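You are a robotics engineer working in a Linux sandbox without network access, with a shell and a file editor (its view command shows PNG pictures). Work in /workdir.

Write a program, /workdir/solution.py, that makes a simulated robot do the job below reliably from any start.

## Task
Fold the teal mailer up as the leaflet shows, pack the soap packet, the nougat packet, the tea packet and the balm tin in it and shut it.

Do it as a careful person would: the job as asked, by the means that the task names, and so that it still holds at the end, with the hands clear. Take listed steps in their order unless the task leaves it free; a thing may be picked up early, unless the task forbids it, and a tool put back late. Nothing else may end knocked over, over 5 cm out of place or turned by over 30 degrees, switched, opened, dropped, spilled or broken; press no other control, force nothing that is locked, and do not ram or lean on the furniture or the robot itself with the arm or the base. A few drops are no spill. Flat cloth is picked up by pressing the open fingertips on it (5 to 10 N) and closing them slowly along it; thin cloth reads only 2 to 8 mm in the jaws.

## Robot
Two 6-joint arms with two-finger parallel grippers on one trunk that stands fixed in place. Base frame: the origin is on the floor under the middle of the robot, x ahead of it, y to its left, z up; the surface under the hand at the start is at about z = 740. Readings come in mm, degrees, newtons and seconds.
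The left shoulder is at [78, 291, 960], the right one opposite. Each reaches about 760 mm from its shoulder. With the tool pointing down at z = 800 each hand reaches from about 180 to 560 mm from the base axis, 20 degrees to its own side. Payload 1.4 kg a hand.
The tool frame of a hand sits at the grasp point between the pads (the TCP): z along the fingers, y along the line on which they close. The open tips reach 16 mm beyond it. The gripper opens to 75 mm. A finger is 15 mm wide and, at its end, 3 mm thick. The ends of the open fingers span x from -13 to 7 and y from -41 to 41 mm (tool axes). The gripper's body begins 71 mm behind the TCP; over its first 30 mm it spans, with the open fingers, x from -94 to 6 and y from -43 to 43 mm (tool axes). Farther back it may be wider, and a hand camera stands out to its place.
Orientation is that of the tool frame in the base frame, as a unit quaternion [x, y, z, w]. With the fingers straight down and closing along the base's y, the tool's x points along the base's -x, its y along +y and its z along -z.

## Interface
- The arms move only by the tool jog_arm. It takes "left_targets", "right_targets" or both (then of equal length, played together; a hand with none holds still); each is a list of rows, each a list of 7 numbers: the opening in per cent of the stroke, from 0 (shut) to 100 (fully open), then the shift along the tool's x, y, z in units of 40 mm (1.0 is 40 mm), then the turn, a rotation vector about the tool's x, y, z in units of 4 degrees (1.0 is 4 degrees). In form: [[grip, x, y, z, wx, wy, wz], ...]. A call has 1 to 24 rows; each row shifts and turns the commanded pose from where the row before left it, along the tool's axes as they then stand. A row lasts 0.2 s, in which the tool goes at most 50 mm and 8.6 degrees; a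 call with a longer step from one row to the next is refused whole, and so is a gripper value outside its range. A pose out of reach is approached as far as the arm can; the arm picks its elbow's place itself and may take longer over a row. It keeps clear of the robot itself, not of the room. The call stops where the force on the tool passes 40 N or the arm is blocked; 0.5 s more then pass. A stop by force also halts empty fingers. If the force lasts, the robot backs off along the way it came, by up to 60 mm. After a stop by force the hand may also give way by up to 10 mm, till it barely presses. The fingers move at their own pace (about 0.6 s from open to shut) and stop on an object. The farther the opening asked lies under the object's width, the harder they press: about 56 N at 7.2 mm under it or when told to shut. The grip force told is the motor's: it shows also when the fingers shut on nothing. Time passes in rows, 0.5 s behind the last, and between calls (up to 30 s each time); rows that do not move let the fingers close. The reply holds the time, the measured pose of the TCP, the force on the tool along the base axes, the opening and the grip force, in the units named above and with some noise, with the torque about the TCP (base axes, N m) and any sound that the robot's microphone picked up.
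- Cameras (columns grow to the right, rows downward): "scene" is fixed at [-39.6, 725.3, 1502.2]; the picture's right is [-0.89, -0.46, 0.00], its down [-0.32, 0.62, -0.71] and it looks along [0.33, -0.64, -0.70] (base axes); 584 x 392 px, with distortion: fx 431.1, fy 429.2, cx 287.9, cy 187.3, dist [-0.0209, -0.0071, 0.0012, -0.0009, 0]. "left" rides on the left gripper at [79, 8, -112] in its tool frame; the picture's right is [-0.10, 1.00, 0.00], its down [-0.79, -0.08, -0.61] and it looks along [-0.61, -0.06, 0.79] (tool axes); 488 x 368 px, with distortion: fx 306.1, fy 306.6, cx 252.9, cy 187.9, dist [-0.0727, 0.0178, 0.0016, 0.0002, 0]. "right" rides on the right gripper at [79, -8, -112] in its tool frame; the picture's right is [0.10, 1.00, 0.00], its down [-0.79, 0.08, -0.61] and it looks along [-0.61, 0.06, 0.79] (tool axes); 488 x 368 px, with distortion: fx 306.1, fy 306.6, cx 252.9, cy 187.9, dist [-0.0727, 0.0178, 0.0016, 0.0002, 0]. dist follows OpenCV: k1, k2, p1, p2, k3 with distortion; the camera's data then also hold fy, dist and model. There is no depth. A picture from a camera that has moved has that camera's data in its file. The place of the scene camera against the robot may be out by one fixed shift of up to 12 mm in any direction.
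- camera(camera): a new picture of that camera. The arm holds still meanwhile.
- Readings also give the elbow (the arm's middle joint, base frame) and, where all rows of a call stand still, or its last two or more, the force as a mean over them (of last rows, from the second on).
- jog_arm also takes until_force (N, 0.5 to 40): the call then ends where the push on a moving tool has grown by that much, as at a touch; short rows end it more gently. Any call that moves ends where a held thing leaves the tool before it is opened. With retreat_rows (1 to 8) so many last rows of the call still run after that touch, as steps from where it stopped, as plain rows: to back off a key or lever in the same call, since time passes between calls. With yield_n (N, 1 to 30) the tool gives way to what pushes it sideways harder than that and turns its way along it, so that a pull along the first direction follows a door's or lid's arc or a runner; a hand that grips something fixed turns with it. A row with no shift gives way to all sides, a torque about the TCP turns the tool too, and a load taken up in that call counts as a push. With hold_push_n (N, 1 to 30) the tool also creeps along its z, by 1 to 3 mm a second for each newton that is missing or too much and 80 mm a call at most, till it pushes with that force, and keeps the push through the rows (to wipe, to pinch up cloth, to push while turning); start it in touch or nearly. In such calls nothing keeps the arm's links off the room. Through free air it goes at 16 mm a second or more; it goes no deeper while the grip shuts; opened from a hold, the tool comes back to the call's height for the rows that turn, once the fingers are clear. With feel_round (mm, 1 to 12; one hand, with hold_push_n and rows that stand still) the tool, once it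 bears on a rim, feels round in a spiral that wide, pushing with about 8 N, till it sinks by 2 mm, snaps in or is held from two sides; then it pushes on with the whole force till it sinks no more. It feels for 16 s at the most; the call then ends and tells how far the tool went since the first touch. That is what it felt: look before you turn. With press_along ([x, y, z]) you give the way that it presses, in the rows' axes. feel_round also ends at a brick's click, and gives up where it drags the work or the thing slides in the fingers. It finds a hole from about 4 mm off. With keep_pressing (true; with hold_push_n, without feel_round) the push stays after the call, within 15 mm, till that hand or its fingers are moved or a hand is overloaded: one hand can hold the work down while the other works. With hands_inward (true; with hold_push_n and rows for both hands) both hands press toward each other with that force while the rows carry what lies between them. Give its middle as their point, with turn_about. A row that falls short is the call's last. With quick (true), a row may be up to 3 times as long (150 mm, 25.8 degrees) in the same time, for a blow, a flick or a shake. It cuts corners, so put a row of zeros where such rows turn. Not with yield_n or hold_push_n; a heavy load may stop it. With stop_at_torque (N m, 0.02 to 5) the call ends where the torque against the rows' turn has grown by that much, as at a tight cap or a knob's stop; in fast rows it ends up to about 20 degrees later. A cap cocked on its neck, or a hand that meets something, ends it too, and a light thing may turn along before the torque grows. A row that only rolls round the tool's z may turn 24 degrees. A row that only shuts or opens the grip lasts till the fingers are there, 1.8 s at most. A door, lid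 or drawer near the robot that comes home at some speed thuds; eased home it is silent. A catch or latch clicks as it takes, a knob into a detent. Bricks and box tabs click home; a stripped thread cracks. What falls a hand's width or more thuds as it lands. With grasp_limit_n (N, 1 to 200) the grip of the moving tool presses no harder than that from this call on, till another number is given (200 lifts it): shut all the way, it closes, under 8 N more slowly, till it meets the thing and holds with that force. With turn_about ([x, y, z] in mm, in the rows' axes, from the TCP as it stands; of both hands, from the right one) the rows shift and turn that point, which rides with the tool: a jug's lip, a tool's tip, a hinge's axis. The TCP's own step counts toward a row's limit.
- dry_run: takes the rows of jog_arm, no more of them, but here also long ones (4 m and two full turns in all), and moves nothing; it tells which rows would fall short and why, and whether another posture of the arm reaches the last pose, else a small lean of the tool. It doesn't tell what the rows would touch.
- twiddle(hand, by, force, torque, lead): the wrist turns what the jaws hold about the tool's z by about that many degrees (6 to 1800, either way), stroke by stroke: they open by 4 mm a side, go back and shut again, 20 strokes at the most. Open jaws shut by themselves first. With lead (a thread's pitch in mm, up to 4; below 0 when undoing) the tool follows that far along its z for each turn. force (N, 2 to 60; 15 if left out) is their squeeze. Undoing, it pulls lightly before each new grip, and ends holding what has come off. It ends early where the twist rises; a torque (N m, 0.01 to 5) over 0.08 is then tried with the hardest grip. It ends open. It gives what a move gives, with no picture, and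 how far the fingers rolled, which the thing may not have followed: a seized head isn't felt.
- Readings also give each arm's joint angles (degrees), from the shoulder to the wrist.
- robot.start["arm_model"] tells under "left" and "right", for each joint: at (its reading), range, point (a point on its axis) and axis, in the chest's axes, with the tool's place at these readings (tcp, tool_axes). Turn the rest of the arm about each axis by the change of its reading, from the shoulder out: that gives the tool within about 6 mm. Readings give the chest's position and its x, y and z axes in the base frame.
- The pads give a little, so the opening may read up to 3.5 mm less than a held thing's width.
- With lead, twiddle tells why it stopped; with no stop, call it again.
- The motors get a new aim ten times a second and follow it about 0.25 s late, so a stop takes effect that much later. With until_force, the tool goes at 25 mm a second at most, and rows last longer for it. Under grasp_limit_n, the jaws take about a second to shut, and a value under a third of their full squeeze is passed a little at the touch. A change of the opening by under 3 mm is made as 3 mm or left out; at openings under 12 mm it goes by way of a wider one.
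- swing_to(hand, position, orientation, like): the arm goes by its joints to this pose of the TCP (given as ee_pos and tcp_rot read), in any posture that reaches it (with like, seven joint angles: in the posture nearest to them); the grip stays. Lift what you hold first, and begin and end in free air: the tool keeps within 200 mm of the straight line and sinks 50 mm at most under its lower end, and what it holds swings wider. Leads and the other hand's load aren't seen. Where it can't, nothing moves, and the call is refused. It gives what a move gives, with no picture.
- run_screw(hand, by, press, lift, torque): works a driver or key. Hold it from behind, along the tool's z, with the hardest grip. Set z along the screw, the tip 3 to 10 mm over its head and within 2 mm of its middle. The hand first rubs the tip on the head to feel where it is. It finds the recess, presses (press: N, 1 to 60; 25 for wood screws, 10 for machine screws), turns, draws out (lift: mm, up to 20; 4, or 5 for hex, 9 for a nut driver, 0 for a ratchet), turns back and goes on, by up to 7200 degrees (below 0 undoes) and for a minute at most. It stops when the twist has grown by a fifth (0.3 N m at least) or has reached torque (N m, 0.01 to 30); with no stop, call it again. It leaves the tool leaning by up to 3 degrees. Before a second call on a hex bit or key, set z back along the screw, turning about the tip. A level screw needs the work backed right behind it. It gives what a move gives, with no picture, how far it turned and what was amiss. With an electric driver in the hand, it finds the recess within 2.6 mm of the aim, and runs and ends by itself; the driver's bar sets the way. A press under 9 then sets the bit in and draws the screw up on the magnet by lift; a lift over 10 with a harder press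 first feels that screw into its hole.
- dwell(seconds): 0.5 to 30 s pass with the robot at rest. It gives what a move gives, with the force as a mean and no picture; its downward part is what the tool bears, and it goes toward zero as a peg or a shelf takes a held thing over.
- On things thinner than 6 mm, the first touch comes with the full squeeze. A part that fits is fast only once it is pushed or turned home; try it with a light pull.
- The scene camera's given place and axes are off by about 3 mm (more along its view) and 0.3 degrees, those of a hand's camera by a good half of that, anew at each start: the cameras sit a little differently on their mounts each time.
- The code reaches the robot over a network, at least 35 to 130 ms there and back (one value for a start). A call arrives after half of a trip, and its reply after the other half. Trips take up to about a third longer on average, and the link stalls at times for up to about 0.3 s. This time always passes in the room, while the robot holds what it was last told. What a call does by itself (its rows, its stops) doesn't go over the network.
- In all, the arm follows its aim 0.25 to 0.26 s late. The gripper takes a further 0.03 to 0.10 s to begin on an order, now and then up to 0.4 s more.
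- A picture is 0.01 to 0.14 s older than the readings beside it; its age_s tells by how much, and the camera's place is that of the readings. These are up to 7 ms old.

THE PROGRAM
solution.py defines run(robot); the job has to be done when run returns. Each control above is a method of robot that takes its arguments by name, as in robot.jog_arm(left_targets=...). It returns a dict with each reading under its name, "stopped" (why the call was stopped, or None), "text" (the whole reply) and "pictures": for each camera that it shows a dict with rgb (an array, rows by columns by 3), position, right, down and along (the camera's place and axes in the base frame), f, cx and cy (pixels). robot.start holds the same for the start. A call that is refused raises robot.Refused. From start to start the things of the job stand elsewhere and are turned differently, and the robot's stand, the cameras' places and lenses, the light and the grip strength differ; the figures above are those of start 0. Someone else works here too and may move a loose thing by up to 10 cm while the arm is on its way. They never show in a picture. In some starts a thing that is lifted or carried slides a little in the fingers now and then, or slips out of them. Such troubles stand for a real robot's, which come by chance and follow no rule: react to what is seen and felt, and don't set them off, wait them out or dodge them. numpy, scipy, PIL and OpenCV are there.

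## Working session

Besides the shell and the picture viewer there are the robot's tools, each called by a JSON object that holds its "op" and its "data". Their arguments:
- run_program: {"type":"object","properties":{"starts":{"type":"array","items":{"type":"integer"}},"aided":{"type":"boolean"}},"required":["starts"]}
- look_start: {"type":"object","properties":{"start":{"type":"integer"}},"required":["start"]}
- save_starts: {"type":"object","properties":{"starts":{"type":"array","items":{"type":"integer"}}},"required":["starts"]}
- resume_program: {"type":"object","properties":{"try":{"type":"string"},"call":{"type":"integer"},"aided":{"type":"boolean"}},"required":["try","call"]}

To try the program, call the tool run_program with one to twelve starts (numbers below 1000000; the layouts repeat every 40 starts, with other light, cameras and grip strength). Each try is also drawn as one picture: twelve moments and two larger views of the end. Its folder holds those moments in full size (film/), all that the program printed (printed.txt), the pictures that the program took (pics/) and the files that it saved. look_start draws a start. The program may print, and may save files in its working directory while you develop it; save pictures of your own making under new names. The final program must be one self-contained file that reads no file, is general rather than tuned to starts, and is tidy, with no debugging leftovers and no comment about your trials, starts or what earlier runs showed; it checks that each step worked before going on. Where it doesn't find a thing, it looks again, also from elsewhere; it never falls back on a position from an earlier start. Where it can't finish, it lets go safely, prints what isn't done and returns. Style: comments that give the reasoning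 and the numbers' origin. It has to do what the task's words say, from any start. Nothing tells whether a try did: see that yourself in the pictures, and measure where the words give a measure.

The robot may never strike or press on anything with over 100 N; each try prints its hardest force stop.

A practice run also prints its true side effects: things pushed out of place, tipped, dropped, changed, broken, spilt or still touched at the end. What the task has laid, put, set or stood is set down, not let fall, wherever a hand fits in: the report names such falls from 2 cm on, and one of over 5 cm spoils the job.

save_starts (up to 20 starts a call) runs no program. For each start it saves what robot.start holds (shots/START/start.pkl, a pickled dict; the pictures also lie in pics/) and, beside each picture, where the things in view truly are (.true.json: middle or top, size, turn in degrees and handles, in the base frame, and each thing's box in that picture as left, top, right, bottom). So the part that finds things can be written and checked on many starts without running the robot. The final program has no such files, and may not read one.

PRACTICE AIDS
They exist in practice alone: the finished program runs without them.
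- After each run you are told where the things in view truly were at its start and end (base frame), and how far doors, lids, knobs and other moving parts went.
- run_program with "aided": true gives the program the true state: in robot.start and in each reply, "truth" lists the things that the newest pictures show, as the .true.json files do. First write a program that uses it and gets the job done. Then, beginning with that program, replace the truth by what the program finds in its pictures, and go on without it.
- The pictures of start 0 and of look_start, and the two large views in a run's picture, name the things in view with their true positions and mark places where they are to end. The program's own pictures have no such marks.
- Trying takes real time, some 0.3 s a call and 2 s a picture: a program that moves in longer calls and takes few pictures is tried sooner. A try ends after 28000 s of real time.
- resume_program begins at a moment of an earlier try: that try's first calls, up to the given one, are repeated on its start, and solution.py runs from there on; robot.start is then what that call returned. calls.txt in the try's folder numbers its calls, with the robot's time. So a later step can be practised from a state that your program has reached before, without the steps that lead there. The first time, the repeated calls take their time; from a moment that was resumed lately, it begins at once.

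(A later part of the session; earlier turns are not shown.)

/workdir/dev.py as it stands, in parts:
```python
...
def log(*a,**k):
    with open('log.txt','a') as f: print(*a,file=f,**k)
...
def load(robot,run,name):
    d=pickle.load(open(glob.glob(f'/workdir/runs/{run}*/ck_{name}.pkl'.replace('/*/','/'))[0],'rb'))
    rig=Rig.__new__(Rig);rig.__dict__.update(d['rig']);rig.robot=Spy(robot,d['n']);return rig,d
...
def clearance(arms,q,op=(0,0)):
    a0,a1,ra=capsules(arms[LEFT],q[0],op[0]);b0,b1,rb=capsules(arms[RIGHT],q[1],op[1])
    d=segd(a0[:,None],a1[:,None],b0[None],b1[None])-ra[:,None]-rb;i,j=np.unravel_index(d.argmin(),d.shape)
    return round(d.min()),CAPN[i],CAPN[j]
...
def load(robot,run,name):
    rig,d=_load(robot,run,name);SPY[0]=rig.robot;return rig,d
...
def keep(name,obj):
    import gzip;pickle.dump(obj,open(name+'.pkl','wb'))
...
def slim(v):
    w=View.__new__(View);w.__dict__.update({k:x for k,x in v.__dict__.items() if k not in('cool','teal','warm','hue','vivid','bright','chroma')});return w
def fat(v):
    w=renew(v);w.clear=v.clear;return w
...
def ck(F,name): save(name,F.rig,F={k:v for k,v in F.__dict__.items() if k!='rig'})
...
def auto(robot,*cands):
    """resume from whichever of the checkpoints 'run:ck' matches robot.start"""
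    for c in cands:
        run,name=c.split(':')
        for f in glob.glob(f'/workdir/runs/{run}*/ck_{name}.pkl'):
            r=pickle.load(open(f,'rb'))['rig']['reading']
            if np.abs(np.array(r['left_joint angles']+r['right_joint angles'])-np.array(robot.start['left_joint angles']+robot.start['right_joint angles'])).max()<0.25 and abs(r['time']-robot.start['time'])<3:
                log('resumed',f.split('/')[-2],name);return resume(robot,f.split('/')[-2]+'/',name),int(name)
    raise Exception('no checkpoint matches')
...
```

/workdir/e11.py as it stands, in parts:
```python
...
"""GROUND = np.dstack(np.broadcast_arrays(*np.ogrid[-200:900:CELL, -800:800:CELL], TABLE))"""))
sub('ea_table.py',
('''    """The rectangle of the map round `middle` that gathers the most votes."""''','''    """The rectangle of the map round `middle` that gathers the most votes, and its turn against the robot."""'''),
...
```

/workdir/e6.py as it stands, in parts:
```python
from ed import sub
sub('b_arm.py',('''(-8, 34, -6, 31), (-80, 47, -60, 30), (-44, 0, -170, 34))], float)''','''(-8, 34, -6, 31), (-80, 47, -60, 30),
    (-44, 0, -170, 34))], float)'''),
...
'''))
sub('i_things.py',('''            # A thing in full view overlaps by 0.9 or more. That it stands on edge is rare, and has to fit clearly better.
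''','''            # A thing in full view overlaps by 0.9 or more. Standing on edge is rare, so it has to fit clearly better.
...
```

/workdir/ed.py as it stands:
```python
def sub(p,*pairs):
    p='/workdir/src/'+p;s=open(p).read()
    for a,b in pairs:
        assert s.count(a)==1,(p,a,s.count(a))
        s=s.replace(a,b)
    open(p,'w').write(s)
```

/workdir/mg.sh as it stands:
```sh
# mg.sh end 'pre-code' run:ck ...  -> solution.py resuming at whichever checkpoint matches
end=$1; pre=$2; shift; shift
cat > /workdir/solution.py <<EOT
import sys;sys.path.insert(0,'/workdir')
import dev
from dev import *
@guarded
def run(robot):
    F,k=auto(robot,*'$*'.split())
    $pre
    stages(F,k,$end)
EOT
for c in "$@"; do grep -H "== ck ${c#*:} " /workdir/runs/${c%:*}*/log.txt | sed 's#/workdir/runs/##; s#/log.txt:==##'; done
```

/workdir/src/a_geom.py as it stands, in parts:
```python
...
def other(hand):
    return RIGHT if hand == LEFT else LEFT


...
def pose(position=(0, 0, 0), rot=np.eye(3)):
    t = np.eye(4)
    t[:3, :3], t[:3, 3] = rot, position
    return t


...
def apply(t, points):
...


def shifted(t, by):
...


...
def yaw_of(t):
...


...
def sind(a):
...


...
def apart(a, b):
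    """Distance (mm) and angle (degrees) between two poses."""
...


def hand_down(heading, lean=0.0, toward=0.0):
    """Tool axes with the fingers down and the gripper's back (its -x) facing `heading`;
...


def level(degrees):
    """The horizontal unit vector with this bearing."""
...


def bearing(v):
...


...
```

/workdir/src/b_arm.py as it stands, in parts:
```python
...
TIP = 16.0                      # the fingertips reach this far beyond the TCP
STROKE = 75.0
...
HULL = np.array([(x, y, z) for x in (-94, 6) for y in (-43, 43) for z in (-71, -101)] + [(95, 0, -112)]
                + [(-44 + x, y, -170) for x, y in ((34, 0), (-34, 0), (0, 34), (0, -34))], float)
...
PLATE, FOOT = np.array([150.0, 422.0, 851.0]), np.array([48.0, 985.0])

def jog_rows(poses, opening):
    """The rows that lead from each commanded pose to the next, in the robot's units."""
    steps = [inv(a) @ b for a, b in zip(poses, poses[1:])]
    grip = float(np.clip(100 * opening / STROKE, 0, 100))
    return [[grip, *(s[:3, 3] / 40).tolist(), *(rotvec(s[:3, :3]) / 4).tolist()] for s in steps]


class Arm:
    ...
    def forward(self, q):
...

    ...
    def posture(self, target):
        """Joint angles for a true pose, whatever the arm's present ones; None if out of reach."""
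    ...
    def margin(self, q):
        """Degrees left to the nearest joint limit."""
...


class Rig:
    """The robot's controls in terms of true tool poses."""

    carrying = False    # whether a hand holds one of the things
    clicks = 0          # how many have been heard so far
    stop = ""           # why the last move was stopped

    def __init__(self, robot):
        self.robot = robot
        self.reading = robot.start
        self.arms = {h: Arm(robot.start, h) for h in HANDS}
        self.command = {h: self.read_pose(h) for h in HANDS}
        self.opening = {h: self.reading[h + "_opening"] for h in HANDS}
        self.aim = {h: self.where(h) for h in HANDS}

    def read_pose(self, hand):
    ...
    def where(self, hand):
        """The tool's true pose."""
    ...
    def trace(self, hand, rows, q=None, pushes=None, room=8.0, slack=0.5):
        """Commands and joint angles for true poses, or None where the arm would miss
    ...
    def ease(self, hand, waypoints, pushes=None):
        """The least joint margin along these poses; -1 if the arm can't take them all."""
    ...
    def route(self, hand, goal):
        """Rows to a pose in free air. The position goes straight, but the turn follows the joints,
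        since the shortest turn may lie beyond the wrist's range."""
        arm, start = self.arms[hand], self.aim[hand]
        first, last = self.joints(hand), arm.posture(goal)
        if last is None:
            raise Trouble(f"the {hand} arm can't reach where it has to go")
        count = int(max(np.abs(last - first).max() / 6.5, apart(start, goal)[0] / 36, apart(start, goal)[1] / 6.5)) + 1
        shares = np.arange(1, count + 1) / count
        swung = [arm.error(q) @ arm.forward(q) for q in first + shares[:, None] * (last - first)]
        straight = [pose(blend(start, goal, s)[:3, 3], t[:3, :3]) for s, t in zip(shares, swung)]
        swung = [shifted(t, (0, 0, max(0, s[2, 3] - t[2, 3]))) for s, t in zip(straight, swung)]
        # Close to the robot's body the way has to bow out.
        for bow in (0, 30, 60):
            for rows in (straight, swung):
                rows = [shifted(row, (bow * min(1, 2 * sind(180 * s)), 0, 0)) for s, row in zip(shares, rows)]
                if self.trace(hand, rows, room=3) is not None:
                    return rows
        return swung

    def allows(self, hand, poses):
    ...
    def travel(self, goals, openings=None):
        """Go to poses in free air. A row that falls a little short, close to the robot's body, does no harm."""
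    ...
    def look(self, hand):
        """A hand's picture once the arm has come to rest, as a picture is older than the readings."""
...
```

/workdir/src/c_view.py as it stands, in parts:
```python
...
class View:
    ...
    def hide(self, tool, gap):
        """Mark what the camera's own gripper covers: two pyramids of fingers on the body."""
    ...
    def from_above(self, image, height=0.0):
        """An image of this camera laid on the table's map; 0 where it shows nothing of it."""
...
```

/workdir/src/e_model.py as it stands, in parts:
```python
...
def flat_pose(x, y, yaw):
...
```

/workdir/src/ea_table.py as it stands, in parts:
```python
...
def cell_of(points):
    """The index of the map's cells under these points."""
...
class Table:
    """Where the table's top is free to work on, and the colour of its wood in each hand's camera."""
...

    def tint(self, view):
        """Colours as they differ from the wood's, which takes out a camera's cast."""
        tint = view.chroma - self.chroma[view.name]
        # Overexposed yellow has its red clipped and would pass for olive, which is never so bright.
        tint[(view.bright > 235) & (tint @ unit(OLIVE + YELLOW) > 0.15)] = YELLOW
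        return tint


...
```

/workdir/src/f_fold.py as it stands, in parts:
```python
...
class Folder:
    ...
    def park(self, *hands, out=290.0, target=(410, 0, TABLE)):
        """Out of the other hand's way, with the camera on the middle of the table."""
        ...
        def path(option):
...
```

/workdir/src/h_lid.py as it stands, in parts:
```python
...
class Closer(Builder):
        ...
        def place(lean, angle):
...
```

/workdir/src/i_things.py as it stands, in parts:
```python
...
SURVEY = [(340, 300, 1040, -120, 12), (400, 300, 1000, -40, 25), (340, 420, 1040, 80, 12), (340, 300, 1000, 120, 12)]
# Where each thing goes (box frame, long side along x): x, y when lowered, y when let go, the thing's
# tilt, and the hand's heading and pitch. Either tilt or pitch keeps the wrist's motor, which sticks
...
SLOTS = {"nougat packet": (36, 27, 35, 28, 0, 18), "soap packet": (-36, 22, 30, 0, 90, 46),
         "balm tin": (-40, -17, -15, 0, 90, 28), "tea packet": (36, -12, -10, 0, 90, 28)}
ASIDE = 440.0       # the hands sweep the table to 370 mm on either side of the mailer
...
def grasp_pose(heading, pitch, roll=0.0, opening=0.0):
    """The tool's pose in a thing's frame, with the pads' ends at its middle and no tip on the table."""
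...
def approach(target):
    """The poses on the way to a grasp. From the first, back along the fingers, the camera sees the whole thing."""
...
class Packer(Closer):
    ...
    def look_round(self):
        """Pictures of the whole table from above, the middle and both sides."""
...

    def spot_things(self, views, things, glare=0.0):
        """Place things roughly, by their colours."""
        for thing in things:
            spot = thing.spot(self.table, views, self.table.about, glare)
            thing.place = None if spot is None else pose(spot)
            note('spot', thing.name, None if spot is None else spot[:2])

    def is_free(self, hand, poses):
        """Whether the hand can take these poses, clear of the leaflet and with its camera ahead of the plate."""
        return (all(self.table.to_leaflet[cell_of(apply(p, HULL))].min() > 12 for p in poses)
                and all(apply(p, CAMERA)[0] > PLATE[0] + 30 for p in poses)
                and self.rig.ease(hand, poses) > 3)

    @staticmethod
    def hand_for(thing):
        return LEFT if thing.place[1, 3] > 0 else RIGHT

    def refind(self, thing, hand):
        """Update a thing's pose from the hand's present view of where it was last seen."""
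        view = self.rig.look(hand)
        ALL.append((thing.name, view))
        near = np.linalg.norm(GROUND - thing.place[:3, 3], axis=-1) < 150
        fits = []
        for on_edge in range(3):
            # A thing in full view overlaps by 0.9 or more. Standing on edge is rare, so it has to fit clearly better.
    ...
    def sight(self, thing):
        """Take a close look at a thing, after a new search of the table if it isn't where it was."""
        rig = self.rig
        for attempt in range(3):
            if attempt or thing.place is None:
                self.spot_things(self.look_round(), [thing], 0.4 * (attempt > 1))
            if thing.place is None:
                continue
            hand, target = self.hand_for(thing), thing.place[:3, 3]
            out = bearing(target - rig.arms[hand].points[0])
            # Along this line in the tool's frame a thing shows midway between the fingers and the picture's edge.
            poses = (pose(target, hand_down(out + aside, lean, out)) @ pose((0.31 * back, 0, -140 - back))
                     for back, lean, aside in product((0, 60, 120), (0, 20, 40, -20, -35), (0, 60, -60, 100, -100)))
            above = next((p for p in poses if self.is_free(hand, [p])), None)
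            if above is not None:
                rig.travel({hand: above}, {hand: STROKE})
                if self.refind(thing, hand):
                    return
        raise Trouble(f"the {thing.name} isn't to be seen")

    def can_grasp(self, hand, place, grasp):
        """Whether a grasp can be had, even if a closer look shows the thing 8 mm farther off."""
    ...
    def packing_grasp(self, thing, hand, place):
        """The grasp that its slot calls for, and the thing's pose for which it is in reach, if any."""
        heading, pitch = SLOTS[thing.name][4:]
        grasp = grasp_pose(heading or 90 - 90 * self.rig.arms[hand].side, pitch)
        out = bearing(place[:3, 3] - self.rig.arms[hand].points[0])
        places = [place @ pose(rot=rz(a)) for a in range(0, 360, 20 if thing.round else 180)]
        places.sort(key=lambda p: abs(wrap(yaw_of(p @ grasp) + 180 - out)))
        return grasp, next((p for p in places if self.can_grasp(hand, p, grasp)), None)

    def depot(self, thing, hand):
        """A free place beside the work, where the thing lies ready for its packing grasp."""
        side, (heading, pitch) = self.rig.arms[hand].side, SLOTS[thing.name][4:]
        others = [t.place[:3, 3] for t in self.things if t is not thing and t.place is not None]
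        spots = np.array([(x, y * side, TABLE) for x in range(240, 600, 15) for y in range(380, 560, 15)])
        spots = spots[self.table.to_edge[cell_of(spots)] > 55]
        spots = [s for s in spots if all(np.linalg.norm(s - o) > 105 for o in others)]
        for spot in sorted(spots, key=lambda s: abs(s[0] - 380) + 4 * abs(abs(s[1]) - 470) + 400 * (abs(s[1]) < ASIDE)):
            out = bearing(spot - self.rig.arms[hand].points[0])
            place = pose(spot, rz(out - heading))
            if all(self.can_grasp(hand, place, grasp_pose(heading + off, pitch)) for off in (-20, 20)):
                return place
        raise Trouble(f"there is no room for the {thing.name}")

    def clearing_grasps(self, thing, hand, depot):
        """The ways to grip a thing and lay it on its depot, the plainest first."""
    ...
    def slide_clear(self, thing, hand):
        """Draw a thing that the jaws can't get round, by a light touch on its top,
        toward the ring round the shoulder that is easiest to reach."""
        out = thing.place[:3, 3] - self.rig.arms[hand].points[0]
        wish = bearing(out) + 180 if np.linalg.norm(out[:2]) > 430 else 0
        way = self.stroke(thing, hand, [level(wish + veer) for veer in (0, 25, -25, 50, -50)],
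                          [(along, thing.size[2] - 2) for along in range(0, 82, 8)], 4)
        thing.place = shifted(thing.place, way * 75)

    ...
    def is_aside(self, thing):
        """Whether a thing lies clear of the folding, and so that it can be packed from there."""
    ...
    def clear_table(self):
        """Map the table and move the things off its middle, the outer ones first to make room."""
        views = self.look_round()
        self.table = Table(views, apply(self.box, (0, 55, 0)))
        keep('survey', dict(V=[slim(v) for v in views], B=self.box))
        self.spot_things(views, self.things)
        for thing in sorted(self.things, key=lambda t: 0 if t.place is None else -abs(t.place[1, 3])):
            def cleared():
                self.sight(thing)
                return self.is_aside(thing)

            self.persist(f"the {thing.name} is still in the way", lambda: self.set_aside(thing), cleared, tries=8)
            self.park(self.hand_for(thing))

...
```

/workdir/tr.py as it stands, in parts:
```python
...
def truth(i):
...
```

View /workdir/top.png

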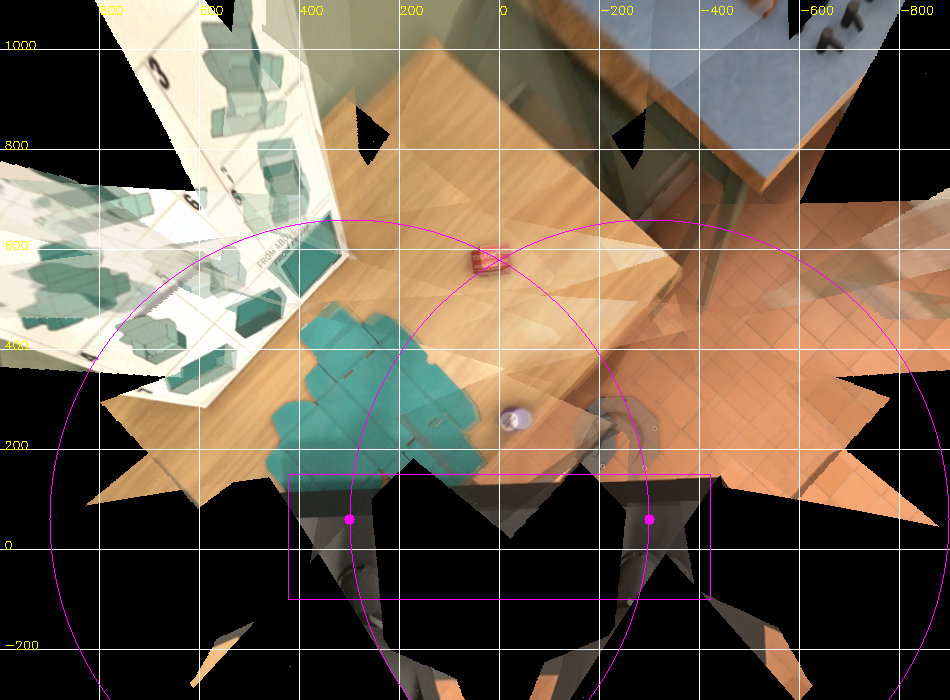

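```bash
cd /workdir && cat > o38.py <<'EOT'
from dev import *
import dev
class Fake:
    class Refused(Exception): pass
    start={}
    def dry_run(s,**k): return {'text':''}
def job(run='126_start38',ck='1'):
    d=pickle.load(open(f'runs/{run}/ck_{ck}.pkl','rb'))
    rig=Rig.__new__(Rig);rig.__dict__.update(d['rig']);rig.robot=Fake()
    F=Job(rig);F.__dict__.update(d['F']);return F
def put(F,hand,T):
    q=F.rig.arms[hand].posture(T);assert q is not None
    r=dict(F.rig.reading);j=np.zeros(7);j[JOINTS]=q;r[hand+'_joint angles']=list(j);F.rig.reading=r;F.rig.aim[hand]=T;F.rig.command[hand]=F.rig.arms[hand].forward(q)
dev.note=lambda *a,**k: print(*a)
EOT
cat > q6.py <<'EOT'
from o38 import *
F=job();rig=F.rig
d=pickle.load(open('runs/126_start38/survey.pkl','rb'));V=[fat(v) for v in d['V']]
v=V[0];seat=d['V'][0].seat
X,Y=GROUND[...,0],GROUND[...,1]
want=(X>-150)&(X<220)&(Y>440)&(Y<760)
wt=want*np.where(Y<560,2,1)
def vis(T):
    v.place=T@seat;v.hide(T,75)
    s=v.from_above(np.ones(v.clear.shape))>.5
    c=v.place[:3,3];k=(851-740)/(c[2]-740);P=GROUND+(c-GROUND)*k
    return s&~((P[...,0]<150)&(np.abs(P[...,1])<422))
C=[]
for x,y,z,h,l in product((-80,-20,40,100,160),(540,600,660),(960,1000,1040),(0,30,60,90,120,150,180),(0,12,25)):
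    out=bearing((x-60,y-300))
    T=pose((x,y,z),hand_down(h,l,90))
    if rig.ease(LEFT,[T])>8: C.append(((x,y,z,h,l),vis(T)))
print(len(C))
got=np.zeros(want.shape,bool)
for k in range(4):
    C.sort(key=lambda c:-((c[1]&~got)*wt).sum());got|=C[0][1];print(C[0][0],(got*wt).sum()/wt.sum(),got[cell_of((112,465))],got[cell_of((37,517))],[c[0] for c in C[1:3]])
EOT
time python q6.py; cat shots/38/pics/*scene.true.json 2>/dev/null | head -5; grep -o '"name": "[a-z ]*"' shots/38/pics/*.true.json | sort -u | grep -v mailer
```

```text
766
(160, 540, 1000, 180, 0) 0.8655394524959742 True True [(160, 540, 960, 180, 0), (-80, 540, 1000, 60, 0)]
(-80, 660, 960, 30, 0) 0.9910426731078905 True True [(-80, 600, 1040, 30, 12), (-80, 600, 1000, 30, 12)]
(160, 540, 960, 150, 0) 1.0 True True [(160, 540, 1000, 150, 0), (-80, 600, 1000, 0, 0)]
(160, 540, 960, 150, 0) 1.0 True True [(160, 540, 1000, 150, 0), (-80, 600, 1000, 0, 0)]
{"time_s": 0.0, "things": [{"name": "teal mailer", "centre": [313.0, 206.0, 741.0], "size": [196.0, 113.0, 3.0], "yaw": 41.0, "tilt": 0, "foot_top_z": [740.0, 743.0], "box": [242, 175, 330, 220]}, {"name": "teal mailer inside", "top": [310.0, 209.0, 743.0], "size": [152.0, 86.0], "yaw": 41.0}, {"name": "tea packet", "centre": [579.0, 1.0, 751.0], "size": [60.0, 44.0, 22.0], "yaw": -85.0, "tilt": 0, "foot_top_z": [740.0, 762.0], "box": [362, 259, 386, 290]}, {"name": "balm tin", "centre": [266.0, -37.0, 751.0], "size": [45.0, 45.0, 22.0], "yaw": 133.0, "tilt": 0, "foot_top_z": [740.0, 762.0], "box": [221, 243, 242, 264]}, {"name": "teal mailer right back ear", "centre": [348.0, 349.0, 741.0], "handles": [[365.0, 358.0, 741.0]], "moves": "turns", "axis": [0.65, -0.76, 0.0], "pivot": [328.0, 334.0, 741.0], "now": 0.0, "shut_open": [90.0, 0.0], "box": [302, 162, 326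, 175]}, {"name": "teal mailer right lid wing", "centre": [283.0, 406.0, 741.0], "handles": [[290.0, 428.0, 741.0]], "moves": "turns", "axis": [0.65, -0.76, 0.0], "pivot": [268.0, 390.0, 741.0], "now": 0.0, "shut_open": [90.0, 0.0], "box": [284, 145, 308, 164]}, {"name": "teal mailer left front ear", "centre": [277.0, 64.0, 741.0], "handles": [[260.0, 55.0, 741.0]], "moves": "turns", "axis": [-0.65, 0.76, 0.0], "pivot": [297.0, 79.0, 741.0], "now": -0.0, "shut_open": [90.0, 0.0], "box": [238, 220, 267, 237]}, {"name": "teal mailer right outer wall", "centre": [409.0, 290.0, 741.0], "moves": "turns", "axis": [0.65, -0.76, 0.0], "pivot": [387.0, 271.0, 741.0], "now": -0.0, "shut_open": [90.0, 0.0], "box": [311, 169, 351, 200]}, {"name": "teal mailer right wall top", "centre": [433.0, 311.0, 741.0], "moves": "turns", "axis": [0.65, -0.76, 0.0], "pivot": [431.0, 309.0, 741.0], "now": 0.0, "shut_open": [90.0, 0.0], "box": [331, 170, 352, 194]}, {"name": "teal mailer back wall", "centre": [256.0, 271.0, 741.0], "moves": "turns", "axis": [0.76, 0.65, 0.0], "pivot": [276.0, 249.0, 741.0], "now": -0.0, "shut_open": [90.0, 0.0], "box": [236, 164, 310, 192]}, {"name": "teal mailer right inner wall", "centre": [457.0, 332.0, 741.0], "handles": [[473.0, 346.0, 741.0]], "moves": "turns", "axis": [0.65, -0.76, 0.0], "pivot": [436.0, 313.0, 741.0], "now": 0.0, "shut_open": [90.0, 0.0], "box": [334, 166, 371, 193]}, {"name": "teal mailer left wall top", "centre": [192.0, 102.0, 741.0], "moves": "turns", "axis": [-0.65, 0.76, 0.0], "pivot": [194.0, 104.0, 741.0], "now": 0.0, "shut_open": [90.0, 0.0], "box": [218, 198, 233, 226]}, {"name": "teal mailer left outer wall", "centre": [216.0, 123.0, 741.0], "moves": "turns", "axis": [-0.65, 0.76, 0.0], "pivot": [238.0, 142.0, 741.0], "now": -0.0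, "shut_open": [90.0, 0.0], "box": [220, 192, 257, 226]}, {"name": "teal mailer lid", "centre": [202.0, 335.0, 741.0], "moves": "turns", "axis": [0.76, 0.65, 0.0], "pivot": [238.0, 293.0, 741.0], "now": -0.0, "shut_open": [90.0, 0.0], "box": [236, 144, 299, 179]}, {"name": "teal mailer left inner wall", "centre": [168.0, 81.0, 741.0], "handles": [[152.0, 67.0, 741.0]], "moves": "turns", "axis": [-0.65, 0.76, 0.0], "pivot": [189.0, 100.0, 741.0], "now": 0.0, "shut_open": [90.0, 0.0], "box": [198, 199, 231, 231]}, {"name": "leaflet", "centre": [522.0, 494.0, 873.0], "size": [420.0, 193.0, 265.0], "yaw": -45.0, "tilt": 0, "foot_top_z": [740.0, 1005.0], "box": [321, 41, 471, 203]}]}shots/38/pics/000_left.true.json:"name": "balm tin"
shots/38/pics/000_left.true.json:"name": "leaflet"
shots/38/pics/000_left.true.json:"name": "tea packet"
shots/38/pics/000_right.true.json:"name": "balm tin"
shots/38/pics/000_right.true.json:"name": "leaflet"
shots/38/pics/000_right.true.json:"name": "tea packet"
shots/38/pics/000_scene.true.json:"name": "balm tin"
shots/38/pics/000_scene.true.json:"name": "leaflet"
shots/38/pics/000_scene.true.json:"name": "tea packet"
real	0m9.941s
user	0m7.695s
sys	0m2.671s
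```

```bash
cd /workdir && cp -r src bak/src_e11 && cat > e12.py <<'EOT'
from ed import sub
sub('b_arm.py',
('''def jog_rows(poses, opening):''','''def off_plate(point):
    """The level vector to a point from the nearest place on that plate."""
    return np.r_[point[:2] - np.clip(point[:2], (-np.inf, -PLATE[1]), PLATE[:2]), 0]


def jog_rows(poses, opening):'''))
sub('i_things.py',
('''# Where each thing goes''','''# Poses from which it sees the strip beside its own foot, which a table that stands askew reaches into.
FLANK = [(160, 540, 1000, 175), (-80, 580, 1000, 40)]
# Where each thing goes'''),
('''    def spot_things(''','''    def look_beside(self):
        """Pictures of whatever part of the table lies beside the robot."""
        rig, views = self.rig, []
        for hand in HANDS:
            side = rig.arms[hand].side
            if self.table.top[cell_of((80, 540 * side))]:
                for x, y, z, heading in FLANK:
                    rig.travel({hand: pose((x, y * side, z), hand_down(heading * side))}, {hand: STROKE})
                    views.append(rig.look(hand))
                self.park(hand)
        return views

    def spot_things('''),
('''clear of the leaflet and with its camera ahead of the plate."""''','''clear of the leaflet and with its camera clear of the plate."""'''),
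('''all(apply(p, CAMERA)[0] > PLATE[0] + 30 for p in poses)''','''all(np.linalg.norm(off_plate(apply(p, CAMERA))) > 30 for p in poses)'''),
('''self.spot_things(self.look_round(), [thing]''','''self.spot_things(self.look_round() + self.look_beside(), [thing]'''),
('''        views = self.look_round()
        self.table = Table(views, apply(self.box, (0, 55, 0)))
''','''        views, middle = self.look_round(), apply(self.box, (0, 55, 0))
        self.table = Table(views, middle)
        if more := self.look_beside():
            views += more
            self.table = Table(views, middle)
'''))
EOT
python e12.py; cat > q7.py <<'EOT'
from dev import *
T=pickle.load(open('tabs_new.pkl','rb'));print(type(T), list(T.items())[0] if isinstance(T,dict) else T[0])
EOT
python q7.py | cut -c1-600; cat tabs.py
cat > solution.py <<'EOT'
import sys;sys.path.insert(0,'/workdir')
import dev
from dev import *
@guarded
def run(robot):
    F,k=auto(robot,'126_start38:1')
    views, middle = F.look_round(), apply(F.box, (0, 55, 0))
    F.table = Table(views, middle)
    views += F.look_beside()
    F.table = Table(views, middle)
    keep('survey', dict(V=[slim(v) for v in views], B=F.box))
    F.spot_things(views, F.things)
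    ck(F,'s')
    for t in F.things[:2]:
        try: F.sight(t);log(F.rig.robot.truth.get(t.name))
        except Trouble as e: log(e)
    ck(F,'t')
EOT
```

```text
<class 'dict'> ('runs/081_start1/survey.pkl', {'near': np.float64(288.0), 'far': np.float64(740.0), 'yaw': np.float64(0.0), 'y': (np.float64(-724.0), np.float64(576.0)), 'L': (np.float64(-332.0), np.float64(108.0)), 'S': [(np.float64(664.0), np.float64(156.0)), (np.float64(488.0), np.float64(164.0)), (np.float64(368.0), np.float64(-480.0)), (np.float64(504.0), np.float64(-436.0))], 't': 1.166212558746338})
from dev import *
import sys
from multiprocessing import Pool
def one(f):
    try:
        d=pickle.load(open(f,'rb'));V=[fat(v) for v in d['V']]
    except Exception as e: return f,None
    if len(V)<8: return f,None
    t=time.time();T=Table(V,apply(d['B'],(0,55,0)));t=time.time()-t
    S=[th.spot(T,V,T.about) for th in things_to_pack()]
    G=GROUND[T.top];L=GROUND[T.leaflet]
    return f,dict(near=T.near,far=T.far,yaw=getattr(T,'yaw',0),y=(G[:,1].min(),G[:,1].max()),L=(L[:,1].min(),L[:,1].max()) if len(L) else (0,0),S=[None if s is None else tuple(s[:2]) for s in S],t=t)
if __name__=='__main__':
    cv2.setNumThreads(1)
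    with Pool(os.cpu_count()) as p: R=dict(p.map(one,sorted(glob.glob('runs/*/survey.pkl'))))
    pickle.dump(R,open(sys.argv[1],'wb'));print(len(R),sum(v is not None for v in R.values()))
```

{"op": "resume_program", "data": {"try": "126_start38", "call": 39, "aided": true}}

```text
start 38: the program ran to its end; ended at 136 s after 40 calls; force stops 0; side effects: none; picture: runs/137_start38/film.png
truly, at the start (base frame, mm): teal mailer middle [313.0, 206.0, 741.0], turned 41.0 degrees; teal mailer inside top [310.0, 209.0, 743.0], turned 41.0 degrees; tea packet middle [579.0, 1.0, 751.0], turned -85.0 degrees; balm tin middle [266.0, -37.0, 751.0], turned 133.0 degrees; teal mailer right back ear middle [348.0, 349.0, 741.0], turned to 0.0 degrees (shut 90.0, open 0.0); teal mailer right lid wing middle [283.0, 406.0, 741.0], turned to 0.0 degrees (shut 90.0, open 0.0); teal mailer left front ear middle [277.0, 64.0, 741.0], turned to -0.0 degrees (shut 90.0, open 0.0); teal mailer right outer wall middle [409.0, 290.0, 741.0], turned to -0.0 degrees (shut 90.0, open 0.0); teal mailer right wall top middle [433.0, 311.0, 741.0], turned to 0.0 degrees (shut 90.0, open 0.0); teal mailer back wall middle [256.0, 271.0, 741.0], turned to -0.0 degrees (shut 90.0, open 0.0); teal mailer right inner wall middle [457.0, 332.0, 741.0], turned to 0.0 degrees (shut 90.0, open 0.0); teal mailer left wall top middle [192.0, 102.0, 741.0], turned to 0.0 degrees (shut 90.0, open 0.0); teal mailer left outer wall middle [216.0, 123.0, 741.0], turned to -0.0 degrees (shut 90.0, open 0.0); teal mailer lid middle [202.0, 335.0, 741.0], turned to -0.0 degrees (shut 90.0, open 0.0); teal mailer left inner wall middle [168.0, 81.0, 741.0], turned to 0.0 degrees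 (shut 90.0, open 0.0); leaflet middle [522.0, 494.0, 873.0], turned -45.0 degrees
truly, at the end (base frame, mm): teal mailer middle [313.0, 206.0, 741.0], turned 41.0 degrees; soap packet middle [112.0, 465.0, 751.0], turned 17.0 degrees; teal mailer inside top [310.0, 209.0, 743.0], turned 41.0 degrees; nougat packet middle [37.0, 517.0, 750.0], turned -113.0 degrees; tea packet middle [579.0, 1.0, 751.0], turned -85.0 degrees; balm tin middle [266.0, -37.0, 751.0], turned 133.0 degrees; teal mailer tuck flap middle [149.0, 395.0, 741.0], turned to -0.0 degrees (shut 90.0, open 0.0); teal mailer lid middle [202.0, 335.0, 741.0], turned to -0.0 degrees (shut 90.0, open 0.0); teal mailer left lid wing middle [119.0, 264.0, 741.0], turned to 0.0 degrees (shut 90.0, open 0.0); teal mailer right lid wing middle [283.0, 406.0, 741.0], turned to 0.0 degrees (shut 90.0, open 0.0); teal mailer back wall middle [256.0, 271.0, 741.0], turned to -0.0 degrees (shut 90.0, open 0.0); teal mailer left back ear middle [167.0, 192.0, 741.0], turned to 0.0 degrees (shut 90.0, open 0.0); teal mailer right back ear middle [348.0, 349.0, 741.0], turned to 0.0 degrees (shut 90.0, open 0.0)
truly, parts that move: teal mailer right back ear turns from 90 (shut) to 0 (open) degrees: 0 at the start, 0 to 0 on the way, 0 at the end; teal mailer right lid wing turns from 90 (shut) to 0 (open) degrees: 0 at the start, 0 to 0 on the way, 0 at the end; teal mailer left front ear turns from 90 (shut) to 0 (open) degrees: -0 at the start, -0 to -0 on the way, -0 at the end; teal mailer right outer wall turns from 90 (shut) to 0 (open) degrees: -0 at the start, -0 to -0 on the way, -0 at the end; teal mailer right wall top turns from 90 (shut) to 0 (open) degrees: 0 at the start, 0 to 0 on the way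, 0 at the end; teal mailer back wall turns from 90 (shut) to 0 (open) degrees: -0 at the start, -0 to -0 on the way, -0 at the end; teal mailer right inner wall turns from 90 (shut) to 0 (open) degrees: 0 at the start, 0 to 0 on the way, 0 at the end; teal mailer left wall top turns from 90 (shut) to 0 (open) degrees: 0 at the start, 0 to 0 on the way, 0 at the end
```

```bash
cd /workdir && cat runs/137_start38/log.txt; python top38.py runs/137_start38; ls runs/137_start38/pics
```

```text
resumed 126_start38 1
spot soap packet [ 84. 464.] | #71 x=313 y=206 yaw=41
spot nougat packet [ 12. 516.] | #71 
spot tea packet [572.  36.] | #71 
spot balm tin [268. -48.] | #71 
== ck s at call 71 t=118
  see soap packet [ 89. 468.] err [-23.4   2.6] 2  0.96  | #76 
{'name': 'soap packet', 'centre': [112.0, 465.0, 751.0], 'size': [58.0, 40.0, 22.0], 'yaw': 17.0, 'tilt': 0, 'foot_top_z': [740.0, 762.0]}
  see nougat packet [ 13. 514.] err [-24.4  -2.6] 3  0.96  | #79 
{'name': 'nougat packet', 'centre': [37.0, 517.0, 750.0], 'size': [72.0, 30.0, 20.0], 'yaw': -113.0, 'tilt': 0, 'foot_top_z': [740.0, 760.0]}
== ck t at call 79 t=136
wall 60
054_left.json
054_left.png
056_right.json
056_right.png
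060_left.json
060_left.png
062_right.json
062_right.png
066_left.json
066_left.png
068_right.json
068_right.png
072_left.json
072_left.png
074_right.json
074_right.png
084_left.json
084_left.png
089_left.json
089_left.png
098_left.json
098_left.png
101_left.json
101_left.png
```

View /workdir/top.png

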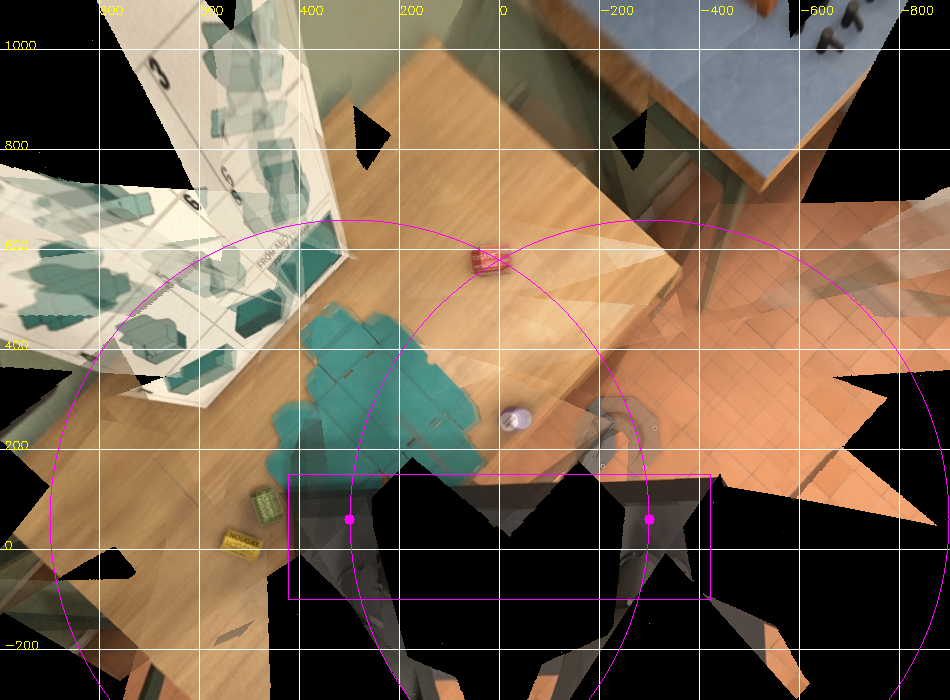

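```bash
cd /workdir && cat > e13.py <<'EOT'
from ed import sub
sub('i_things.py',
('''    @staticmethod
    def hand_for(thing):
        return LEFT if thing.place[1, 3] > 0 else RIGHT
''','''    def spots(self, hand):
        """Places on a hand's side that are well on the table and off the blank, the handiest first."""
        side = self.rig.arms[hand].side
        spots = np.array([(x, y * side, TABLE) for x in range(-120, 600, 15) for y in range(380, 720, 15)])
        spots = spots[(self.table.to_edge[cell_of(spots)] > 55) & (self.table.to_leaflet[cell_of(spots)] > 60)
                      & (np.linalg.norm(spots - apply(self.box, (0, 55, 0)), axis=1) > 290)]
        return sorted(spots, key=lambda s: abs(s[0] - 380) + 4 * abs(abs(s[1]) - 470) + 400 * (abs(s[1]) < ASIDE))

    def hand_for(self, thing):
        """The hand on a thing's side, unless the table doesn't reach out on that side."""
        hand = LEFT if thing.place[1, 3] > 0 else RIGHT
        return hand if self.spots(hand) else other(hand)
'''),
('''        side, (heading, pitch) = self.rig.arms[hand].side, SLOTS[thing.name][4:]
        others = [t.place[:3, 3] for t in self.things if t is not thing and t.place is not None]
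        spots = np.array([(x, y * side, TABLE) for x in range(240, 600, 15) for y in range(380, 560, 15)])
        spots = spots[self.table.to_edge[cell_of(spots)] > 55]
        spots = [s for s in spots if all(np.linalg.norm(s - o) > 105 for o in others)]
        for spot in sorted(spots, key=lambda s: abs(s[0] - 380) + 4 * abs(abs(s[1]) - 470) + 400 * (abs(s[1]) < ASIDE)):
            out = bearing(spot - self.rig.arms[hand].points[0])
            place = pose(spot, rz(out - heading))
            if all(self.can_grasp(hand, place, grasp_pose(heading + off, pitch)) for off in (-20, 20)):
                return place
''','''        heading, pitch = SLOTS[thing.name][4:]
        others = [t.place[:3, 3] for t in self.things if t is not thing and t.place is not None]
        for spot in self.spots(hand):
            out = bearing(spot - self.rig.arms[hand].points[0])
            place = pose(spot, rz(out - heading))
            if (all(np.linalg.norm(spot - o) > 105 for o in others)
                    and all(self.can_grasp(hand, place, grasp_pose(heading + off, pitch)) for off in (-20, 20))):
                return place
'''),
('''if np.linalg.norm(out[:2]) > 430 else 0''','''if np.linalg.norm(out[:2]) > 430 else bearing(off_plate(thing.place[:3, 3]))'''))
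EOT
python e13.py; cat > q8.py <<'EOT'
from o38 import *
F=job('137_start38','t');rig=F.rig
F.things[2].place=pose((572,36,740),rz(-82))
for t in sorted(F.things,key=lambda t:-abs(t.place[1,3])):
    t0=time.time()
    h=F.hand_for(t);print(t.name,h,t.place[:2,3],F.is_aside(t))
    try:
        d=F.depot(t,h);print('  depot',d[:2,3],round(yaw_of(d)),time.time()-t0)
        c=list(zip(range(3),F.clearing_grasps(t,h,d)))
        t.place=d
    except Trouble as e: print(e)
    print(time.time()-t0)
EOT
python q8.py
```

```text
nougat packet left [ 12.6 514.4] False
  depot [210. 545.] 59 0.04009532928466797
0.8301279544830322
soap packet left [ 88.6 467.6] False
  depot [225. 650.] -25 0.08284616470336914
1.0555875301361084
balm tin left [268. -48.] False
  depot [120. 605.] -11 0.043988704681396484
aside balm tin 270 0 15 0 to [120. 605.]
aside balm tin 300 0 15 0 to [120. 605.]
aside balm tin 0 0 0 0 to [120. 605.]
0.4697103500366211
tea packet left [572.  36.] False
  depot [  0. 605.] 11 0.03214144706726074
aside tea packet 90 0 30 0 to [  0. 605.]
aside tea packet 0 15 30 0 to [  0. 605.]
aside tea packet 0 0 30 10 to [  0. 605.]
0.8990914821624756
```

```bash
cd /workdir && cat > q9.py <<'EOT'
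from o38 import *
F=job('137_start38','t');rig=F.rig;arm=rig.arms[LEFT]
print(arm.offsets,arm.low,arm.high)
for t in F.things[:2]:
    print(t.name,yaw_of(t.place))
    for heading,pitch,roll in product((0,90,180,270),(-35,-20,0,15),(0,10,-10,20,-20,30,-30)):
        if t.size[0]>62 and heading%180: continue
        P=approach(t.place@grasp_pose(heading,pitch,roll,70));o=[]
        for p in P:
            q=arm.posture(p)
            o.append(None if q is None else (round(arm.margin(q)),round(arm.clearance(arm.forward(q))),round(np.linalg.norm(off_plate(apply(p,CAMERA))))))
        if all(o) and min(x[1] for x in o)>-10: print(heading,pitch,roll,o)
    def trav(*a,**k): raise KeyError
    rig.travel=trav
    try: F.slide_clear(t,LEFT)
    except KeyError: pass
    except Trouble as e: print(e)
EOT
python q9.py
```

```text
[-3.  -0.6  0.6  1.9 -1.8 -0.3] [-148.  -88.    2.  -88.    2. -118.] [173. 118. 175.  88. 178. 118.]
soap packet 18.6
0 -35 -10 [(22, 12, 87), (33, -4, 71), (41, -4, 71)]
0 -35 -20 [(15, 21, 116), (26, 0, 94), (33, -1, 94)]
0 -35 -30 [(8, 31, 144), (19, 2, 116), (26, 2, 116)]
0 -20 -10 [(30, 12, 71), (41, -3, 58), (43, -4, 58)]
0 -20 -20 [(22, 23, 101), (33, 2, 81), (42, 2, 81)]
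0 -20 -30 [(14, 34, 130), (25, 5, 102), (32, 5, 102)]
0 0 -10 [(38, 11, 49), (34, -3, 40), (31, -6, 40)]
0 0 -20 [(29, 23, 76), (40, 3, 60), (40, 3, 60)]
0 0 -30 [(20, 35, 101), (30, 6, 78), (39, 6, 78)]
0 15 -20 [(31, 18, 54), (37, 2, 43), (34, 0, 43)]
0 15 -30 [(22, 30, 76), (33, 5, 57), (43, 5, 57)]
90 -35 0 [(20, 56, 77), (31, 29, 50), (38, 29, 50)]
90 -35 10 [(16, 59, 87), (27, 29, 58), (34, 29, 58)]
90 -35 -10 [(20, 54, 67), (31, 28, 42), (38, 28, 42)]
90 -35 20 [(11, 61, 97), (22, 30, 66), (29, 30, 66)]
90 -35 -20 [(19, 51, 57), (30, 28, 34), (38, 28, 34)]
90 -35 30 [(6, 64, 108), (16, 30, 73), (23, 30, 73)]
90 -35 -30 [(17, 49, 48), (28, 27, 27), (35, 27, 27)]
90 -20 0 [(32, 46, 31), (43, 29, 14), (45, 29, 14)]
90 -20 10 [(28, 48, 41), (38, 30, 22), (47, 29, 22)]
90 -20 -10 [(33, 42, 20), (44, 28, 7), (43, 28, 7)]
90 -20 20 [(22, 52, 51), (33, 30, 30), (41, 30, 30)]
90 -20 -20 [(32, 39, 10), (43, 27, 0), (42, 27, 0)]
90 -20 30 [(15, 55, 69), (26, 30, 40), (33, 30, 40)]
90 -20 -30 [(30, 36, 1), (42, 26, 0), (42, 22, 0)]
90 0 0 [(35, 27, 0), (29, 18, 0), (26, 7, 0)]
90 0 10 [(40, 32, 0), (34, 22, 0), (31, 9, 0)]
90 0 -10 [(32, 14, 0), (27, 15, 0), (24, 9, 0)]
90 0 20 [(34, 36, 19), (40, 27, 3), (37, 15, 3)]
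90 0 -20 [(31, 4, 0), (26, 8, 0), (22, 8, 0)]
90 0 30 [(26, 40, 45), (38, 28, 21), (44, 21, 21)]
90 0 -30 [(32, 2, 0), (26, 4, 0), (23, 2, 0)]
90 15 20 [(36, 22, 24), (30, 15, 4), (26, -9, 4)]
90 15 30 [(33, 25, 46), (37, 19, 19), (34, 5, 19)]
180 0 30 [(19, 29, 152), (20, 0, 128), (20, -5, 128)]
180 15 20 [(6, 23, 136), (7, 0, 115), (7, -4, 115)]
180 15 30 [(10, 34, 156), (11, 3, 128), (11, 3, 128)]
stroke soap packet 90 0 0
nougat packet 69.9
0 -35 0 [(14, 102, 124), (24, 76, 97), (31, 76, 97)]
0 -35 10 [(15, 99, 113), (26, 76, 88), (32, 76, 88)]
0 -35 -10 [(9, 104, 135), (20, 75, 105), (26, 75, 105)]
0 -35 20 [(16, 97, 102), (26, 76, 80), (33, 72, 80)]
0 -35 -20 [(4, 107, 146), (14, 75, 114), (20, 75, 114)]
0 -35 30 [(14, 95, 92), (25, 77, 72), (32, 60, 72)]
0 -20 0 [(29, 91, 78), (39, 75, 62), (47, 59, 62)]
0 -20 10 [(31, 88, 66), (41, 76, 53), (50, 53, 53)]
0 -20 -10 [(23, 94, 89), (33, 75, 70), (41, 72, 70)]
0 -20 20 [(31, 85, 56), (43, 74, 45), (51, 44, 45)]
0 -20 -20 [(16, 97, 100), (26, 75, 78), (33, 75, 78)]
0 -20 30 [(30, 81, 45), (42, 67, 37), (51, 31, 37)]
0 -20 -30 [(8, 101, 110), (19, 75, 86), (25, 75, 86)]
0 0 0 [(45, 73, 18), (41, 53, 18), (38, 14, 18)]
0 0 10 [(41, 64, 8), (37, 53, 11), (34, 13, 11)]
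0 0 -10 [(39, 77, 28), (46, 61, 25), (44, 24, 25)]
0 0 20 [(38, 49, 0), (34, 50, 4), (31, 9, 4)]
0 0 -20 [(31, 80, 38), (42, 64, 32), (43, 31, 32)]
0 0 30 [(37, 41, 0), (32, 44, 0), (30, 3, 0)]
0 0 -30 [(22, 84, 48), (33, 63, 39), (39, 35, 39)]
0 15 -20 [(32, 65, 0), (36, 28, 3), (36, -6, 3)]
0 15 -30 [(27, 61, 4), (32, 25, 8), (32, -4, 8)]
stroke nougat packet 90 0 0
```

```bash
cd /workdir && cat > e14.py <<'EOT'
from ed import sub
sub('b_arm.py',
('''    stop = ""           # why the last move was stopped
''','''    stop = ""           # why the last move was stopped
    table = None        # its map, once it has been surveyed
'''),
('''        # Close to the robot's body the way has to bow out.
        for bow in (0, 30, 60):
            for rows in (straight, swung):
                rows = [shifted(row, (bow * min(1, 2 * sind(180 * s)), 0, 0)) for s, row in zip(shares, rows)]
                if self.trace(hand, rows, room=3) is not None:
                    return rows
        return swung
''','''        # Close to the robot's body the way has to bow out, and round the plate's corner also sideways or up.
        bows = [(0, 0, 0), (30, 0, 0), (60, 0, 0)]
        if self.carrying:
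            bows += [(out, out * arm.side, up) for up in (0, 40, 80, 120) for out in range(0, 101, 20)]
        for bow, rows in product(np.array(bows), (straight, swung)):
            rows = [shifted(row, bow * min(1, 2 * sind(180 * s))) for s, row in zip(shares, rows)]
            if (not self.carrying or self.table.passes([start, *rows])) and self.trace(hand, rows, room=3):
                return rows
        return swung
'''))
sub('ea_table.py',
('''    def tint(self, view):''','''    def passes(self, poses):
        """Whether a hand with a thing keeps half a packet's length off the leaflet, or as far as at either end."""
        room = [self.to_leaflet[cell_of(apply(p, [*HULL, (0, 0, TIP)]))].min() for p in poses]
        return min(room) > min(room[0], room[-1], 50) - 2 * CELL

    def tint(self, view):'''))
sub('i_things.py',
('''            self.table = Table(views, middle)
        keep(''','''            self.table = Table(views, middle)
        self.rig.table = self.table
        keep('''))
EOT
python e14.py; cat > q10.py <<'EOT'
from o38 import *
F=job('137_start38','t');rig=F.rig;arm=rig.arms[LEFT];rig.table=F.table;rig.carrying=True
F.things[2].place=pose((572,36,740),rz(-82))
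def test(a,b,nm):
    put(F,LEFT,a);t=time.time();R=rig.route(LEFT,b)
    print(nm,a[:2,3].round(),b[:2,3].round(),'ok',F.table.passes([a,*R]),rig.trace(LEFT,R,room=3) is not None,'up',round(max(r[2,3] for r in R)-max(a[2,3],b[2,3])),'room',round(min(F.table.to_leaflet[cell_of(r[:3,3])] for r in R)),'step',round(max(apart(p,q)[0] for p,q in zip([a]+R,R))),'%.1f'%(time.time()-t))
B=flat_pose(440,0,-90)
for t in F.things:
    x,lowered,last,tilt,heading,pitch=SLOTS[t.name]
    for s in ((210,545),(225,650),(120,605),(0,605),(-90,620),(100,700)):
        out=bearing(np.array(s)-(60,300));d=pose((*s,740),rz(out-heading))
        g,p=F.packing_grasp(t,LEFT,d)
        if p is None: print(t.name,s,'no');continue
        beside=165+x
        test(shifted(p@g,UP*40),B@pose((x-beside-15,lowered-37,43),rx(tilt))@g,t.name)
        if t.name[0] in 'tb':
            rig.carrying=False;c=next(F.clearing_grasps(t,LEFT,d),None);rig.carrying=True
            if c: test(shifted(t.place@c[0],UP*40),shifted(c[3]@c[0],UP*40),'   clear')
EOT
python q10.py | grep -v '^aside'
```

```text
soap packet (210, 545) no
soap packet [222. 644.] [419. 180.] ok False True up 0 room 0 step 39 0.0
soap packet (120, 605) no
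soap packet (0, 605) no
soap packet [-87. 614.] [419. 180.] ok True True up 79 room 126 step 46 0.1
soap packet [ 99. 694.] [419. 180.] ok True True up 79 room 105 step 46 0.1
nougat packet (210, 545) no
nougat packet (225, 650) no
nougat packet [119. 602.] [420. 183.] ok True True up 0 room 130 step 19 0.1
nougat packet [  1. 602.] [420. 183.] ok True True up 0 room 171 step 27 0.1
nougat packet [-89. 617.] [420. 183.] ok True True up 0 room 151 step 33 0.1
nougat packet [100. 697.] [420. 183.] ok False True up 0 room 0 step 26 0.1
tea packet (210, 545) no
tea packet [223. 646.] [387. 180.] ok False True up 0 room 0 step 41 0.0
   clear [571.  42.] [220. 653.] ok False True up 0 room 0 step 48 0.1
tea packet [119. 601.] [387. 180.] ok True True up 39 room 138 step 35 0.0
   clear [568.  35.] [119. 601.] ok True True up 40 room 126 step 36 0.1
tea packet [  1. 601.] [387. 180.] ok True True up 39 room 149 step 36 0.1
   clear [568.  35.] [  1. 601.] ok True True up 40 room 168 step 37 0.2
tea packet [-88. 616.] [387. 180.] ok True True up 39 room 174 step 36 0.1
   clear [571.  42.] [-85. 623.] ok True True up 40 room 151 step 40 0.2
tea packet [100. 696.] [387. 180.] ok True True up 39 room 113 step 38 0.1
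   clear [571.  42.] [ 94. 701.] ok True True up 0 room 93 step 35 0.0
balm tin [209. 541.] [382. 180.] ok True True up 0 room 101 step 31 0.0
   clear [268. -46.] [208. 546.] ok True True up 0 room 90 step 31 0.0
balm tin [223. 646.] [382. 180.] ok False True up 0 room 0 step 41 0.0
   clear [268. -46.] [225. 648.] ok False True up 0 room 0 step 32 0.1
balm tin [119. 601.] [382. 180.] ok True True up 39 room 139 step 35 0.0
   clear [268. -46.] [118. 605.] ok True True up 0 room 126 step 38 0.1
balm tin [  1. 601.] [382. 180.] ok True True up 39 room 150 step 36 0.1
   clear [268. -46.] [  2. 605.] ok True True up 0 room 129 step 53 0.1
balm tin [-88. 616.] [382. 180.] ok True True up 39 room 149 step 40 0.1
   clear [268. -46.] [-88. 621.] ok True True up 80 room 180 step 52 0.2
balm tin [100. 696.] [382. 180.] ok True True up 39 room 113 step 38 0.1
   clear [268. -46.] [ 98. 700.] ok True True up 80 room 162 step 40 0.1
```

```bash
cd /workdir && cat > e15.py <<'EOT'
from ed import sub
sub('b_arm.py',
('''for out in range(0, 101, 20)]''','''for out in (0, 25, 50, 75, -40, -80)]'''))
sub('i_things.py',
('''(self.table.to_leaflet[cell_of(spots)] > 60)''','''(self.table.to_leaflet[cell_of(spots)] > 110)'''),
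('''            if (all(np.linalg.norm(spot - o) > 105 for o in others)
                    and all(self.can_grasp(hand, place, grasp_pose(heading + off, pitch)) for off in (-20, 20))):
''','''            # It may come to lie somewhat askew, or nearer to the robot.
            outcomes = [place @ pose(rot=rz(-20)), place @ pose(rot=rz(20)), shifted(place, -20 * level(out))]
            if (all(np.linalg.norm(spot - o) > 105 for o in others)
                    and all(self.can_grasp(hand, p, grasp_pose(heading, pitch)) for p in outcomes)):
'''))
EOT
python e15.py; python q10.py | grep -v '^aside' | grep -v 'True True'; python q8.py; sh mg.sh 4 "" 126_start38:1
```

```text
soap packet (210, 545) no
soap packet (120, 605) no
soap packet (0, 605) no
nougat packet (210, 545) no
nougat packet (225, 650) no
tea packet (210, 545) no
nougat packet left [ 12.6 514.4] False
  depot [165. 605.] 71 0.23551440238952637
aside nougat packet 0 0 -20 0 to [165. 605.]
aside nougat packet 0 15 -20 0 to [165. 605.]
aside nougat packet 0 -15 -20 0 to [165. 605.]
0.6946122646331787
soap packet left [ 88.6 467.6] False
  depot [ 60. 650.] 0 0.15257740020751953
1.1150398254394531
balm tin left [268. -48.] False
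  depot [-90. 605.] 26 0.08101105690002441
aside balm tin 270 0 15 0 to [-90. 605.]
aside balm tin 300 0 15 0 to [-90. 605.]
aside balm tin 0 0 0 0 to [-90. 605.]
0.5130355358123779
tea packet left [572.  36.] False
  depot [180. 710.] -16 0.04357743263244629
aside tea packet 0 0 42 0 to [180. 710.]
aside tea packet 90 0 30 0 to [180. 710.]
aside tea packet 0 15 30 0 to [180. 710.]
0.5093979835510254
126_start38 ck 1 at call 39 t=60
```

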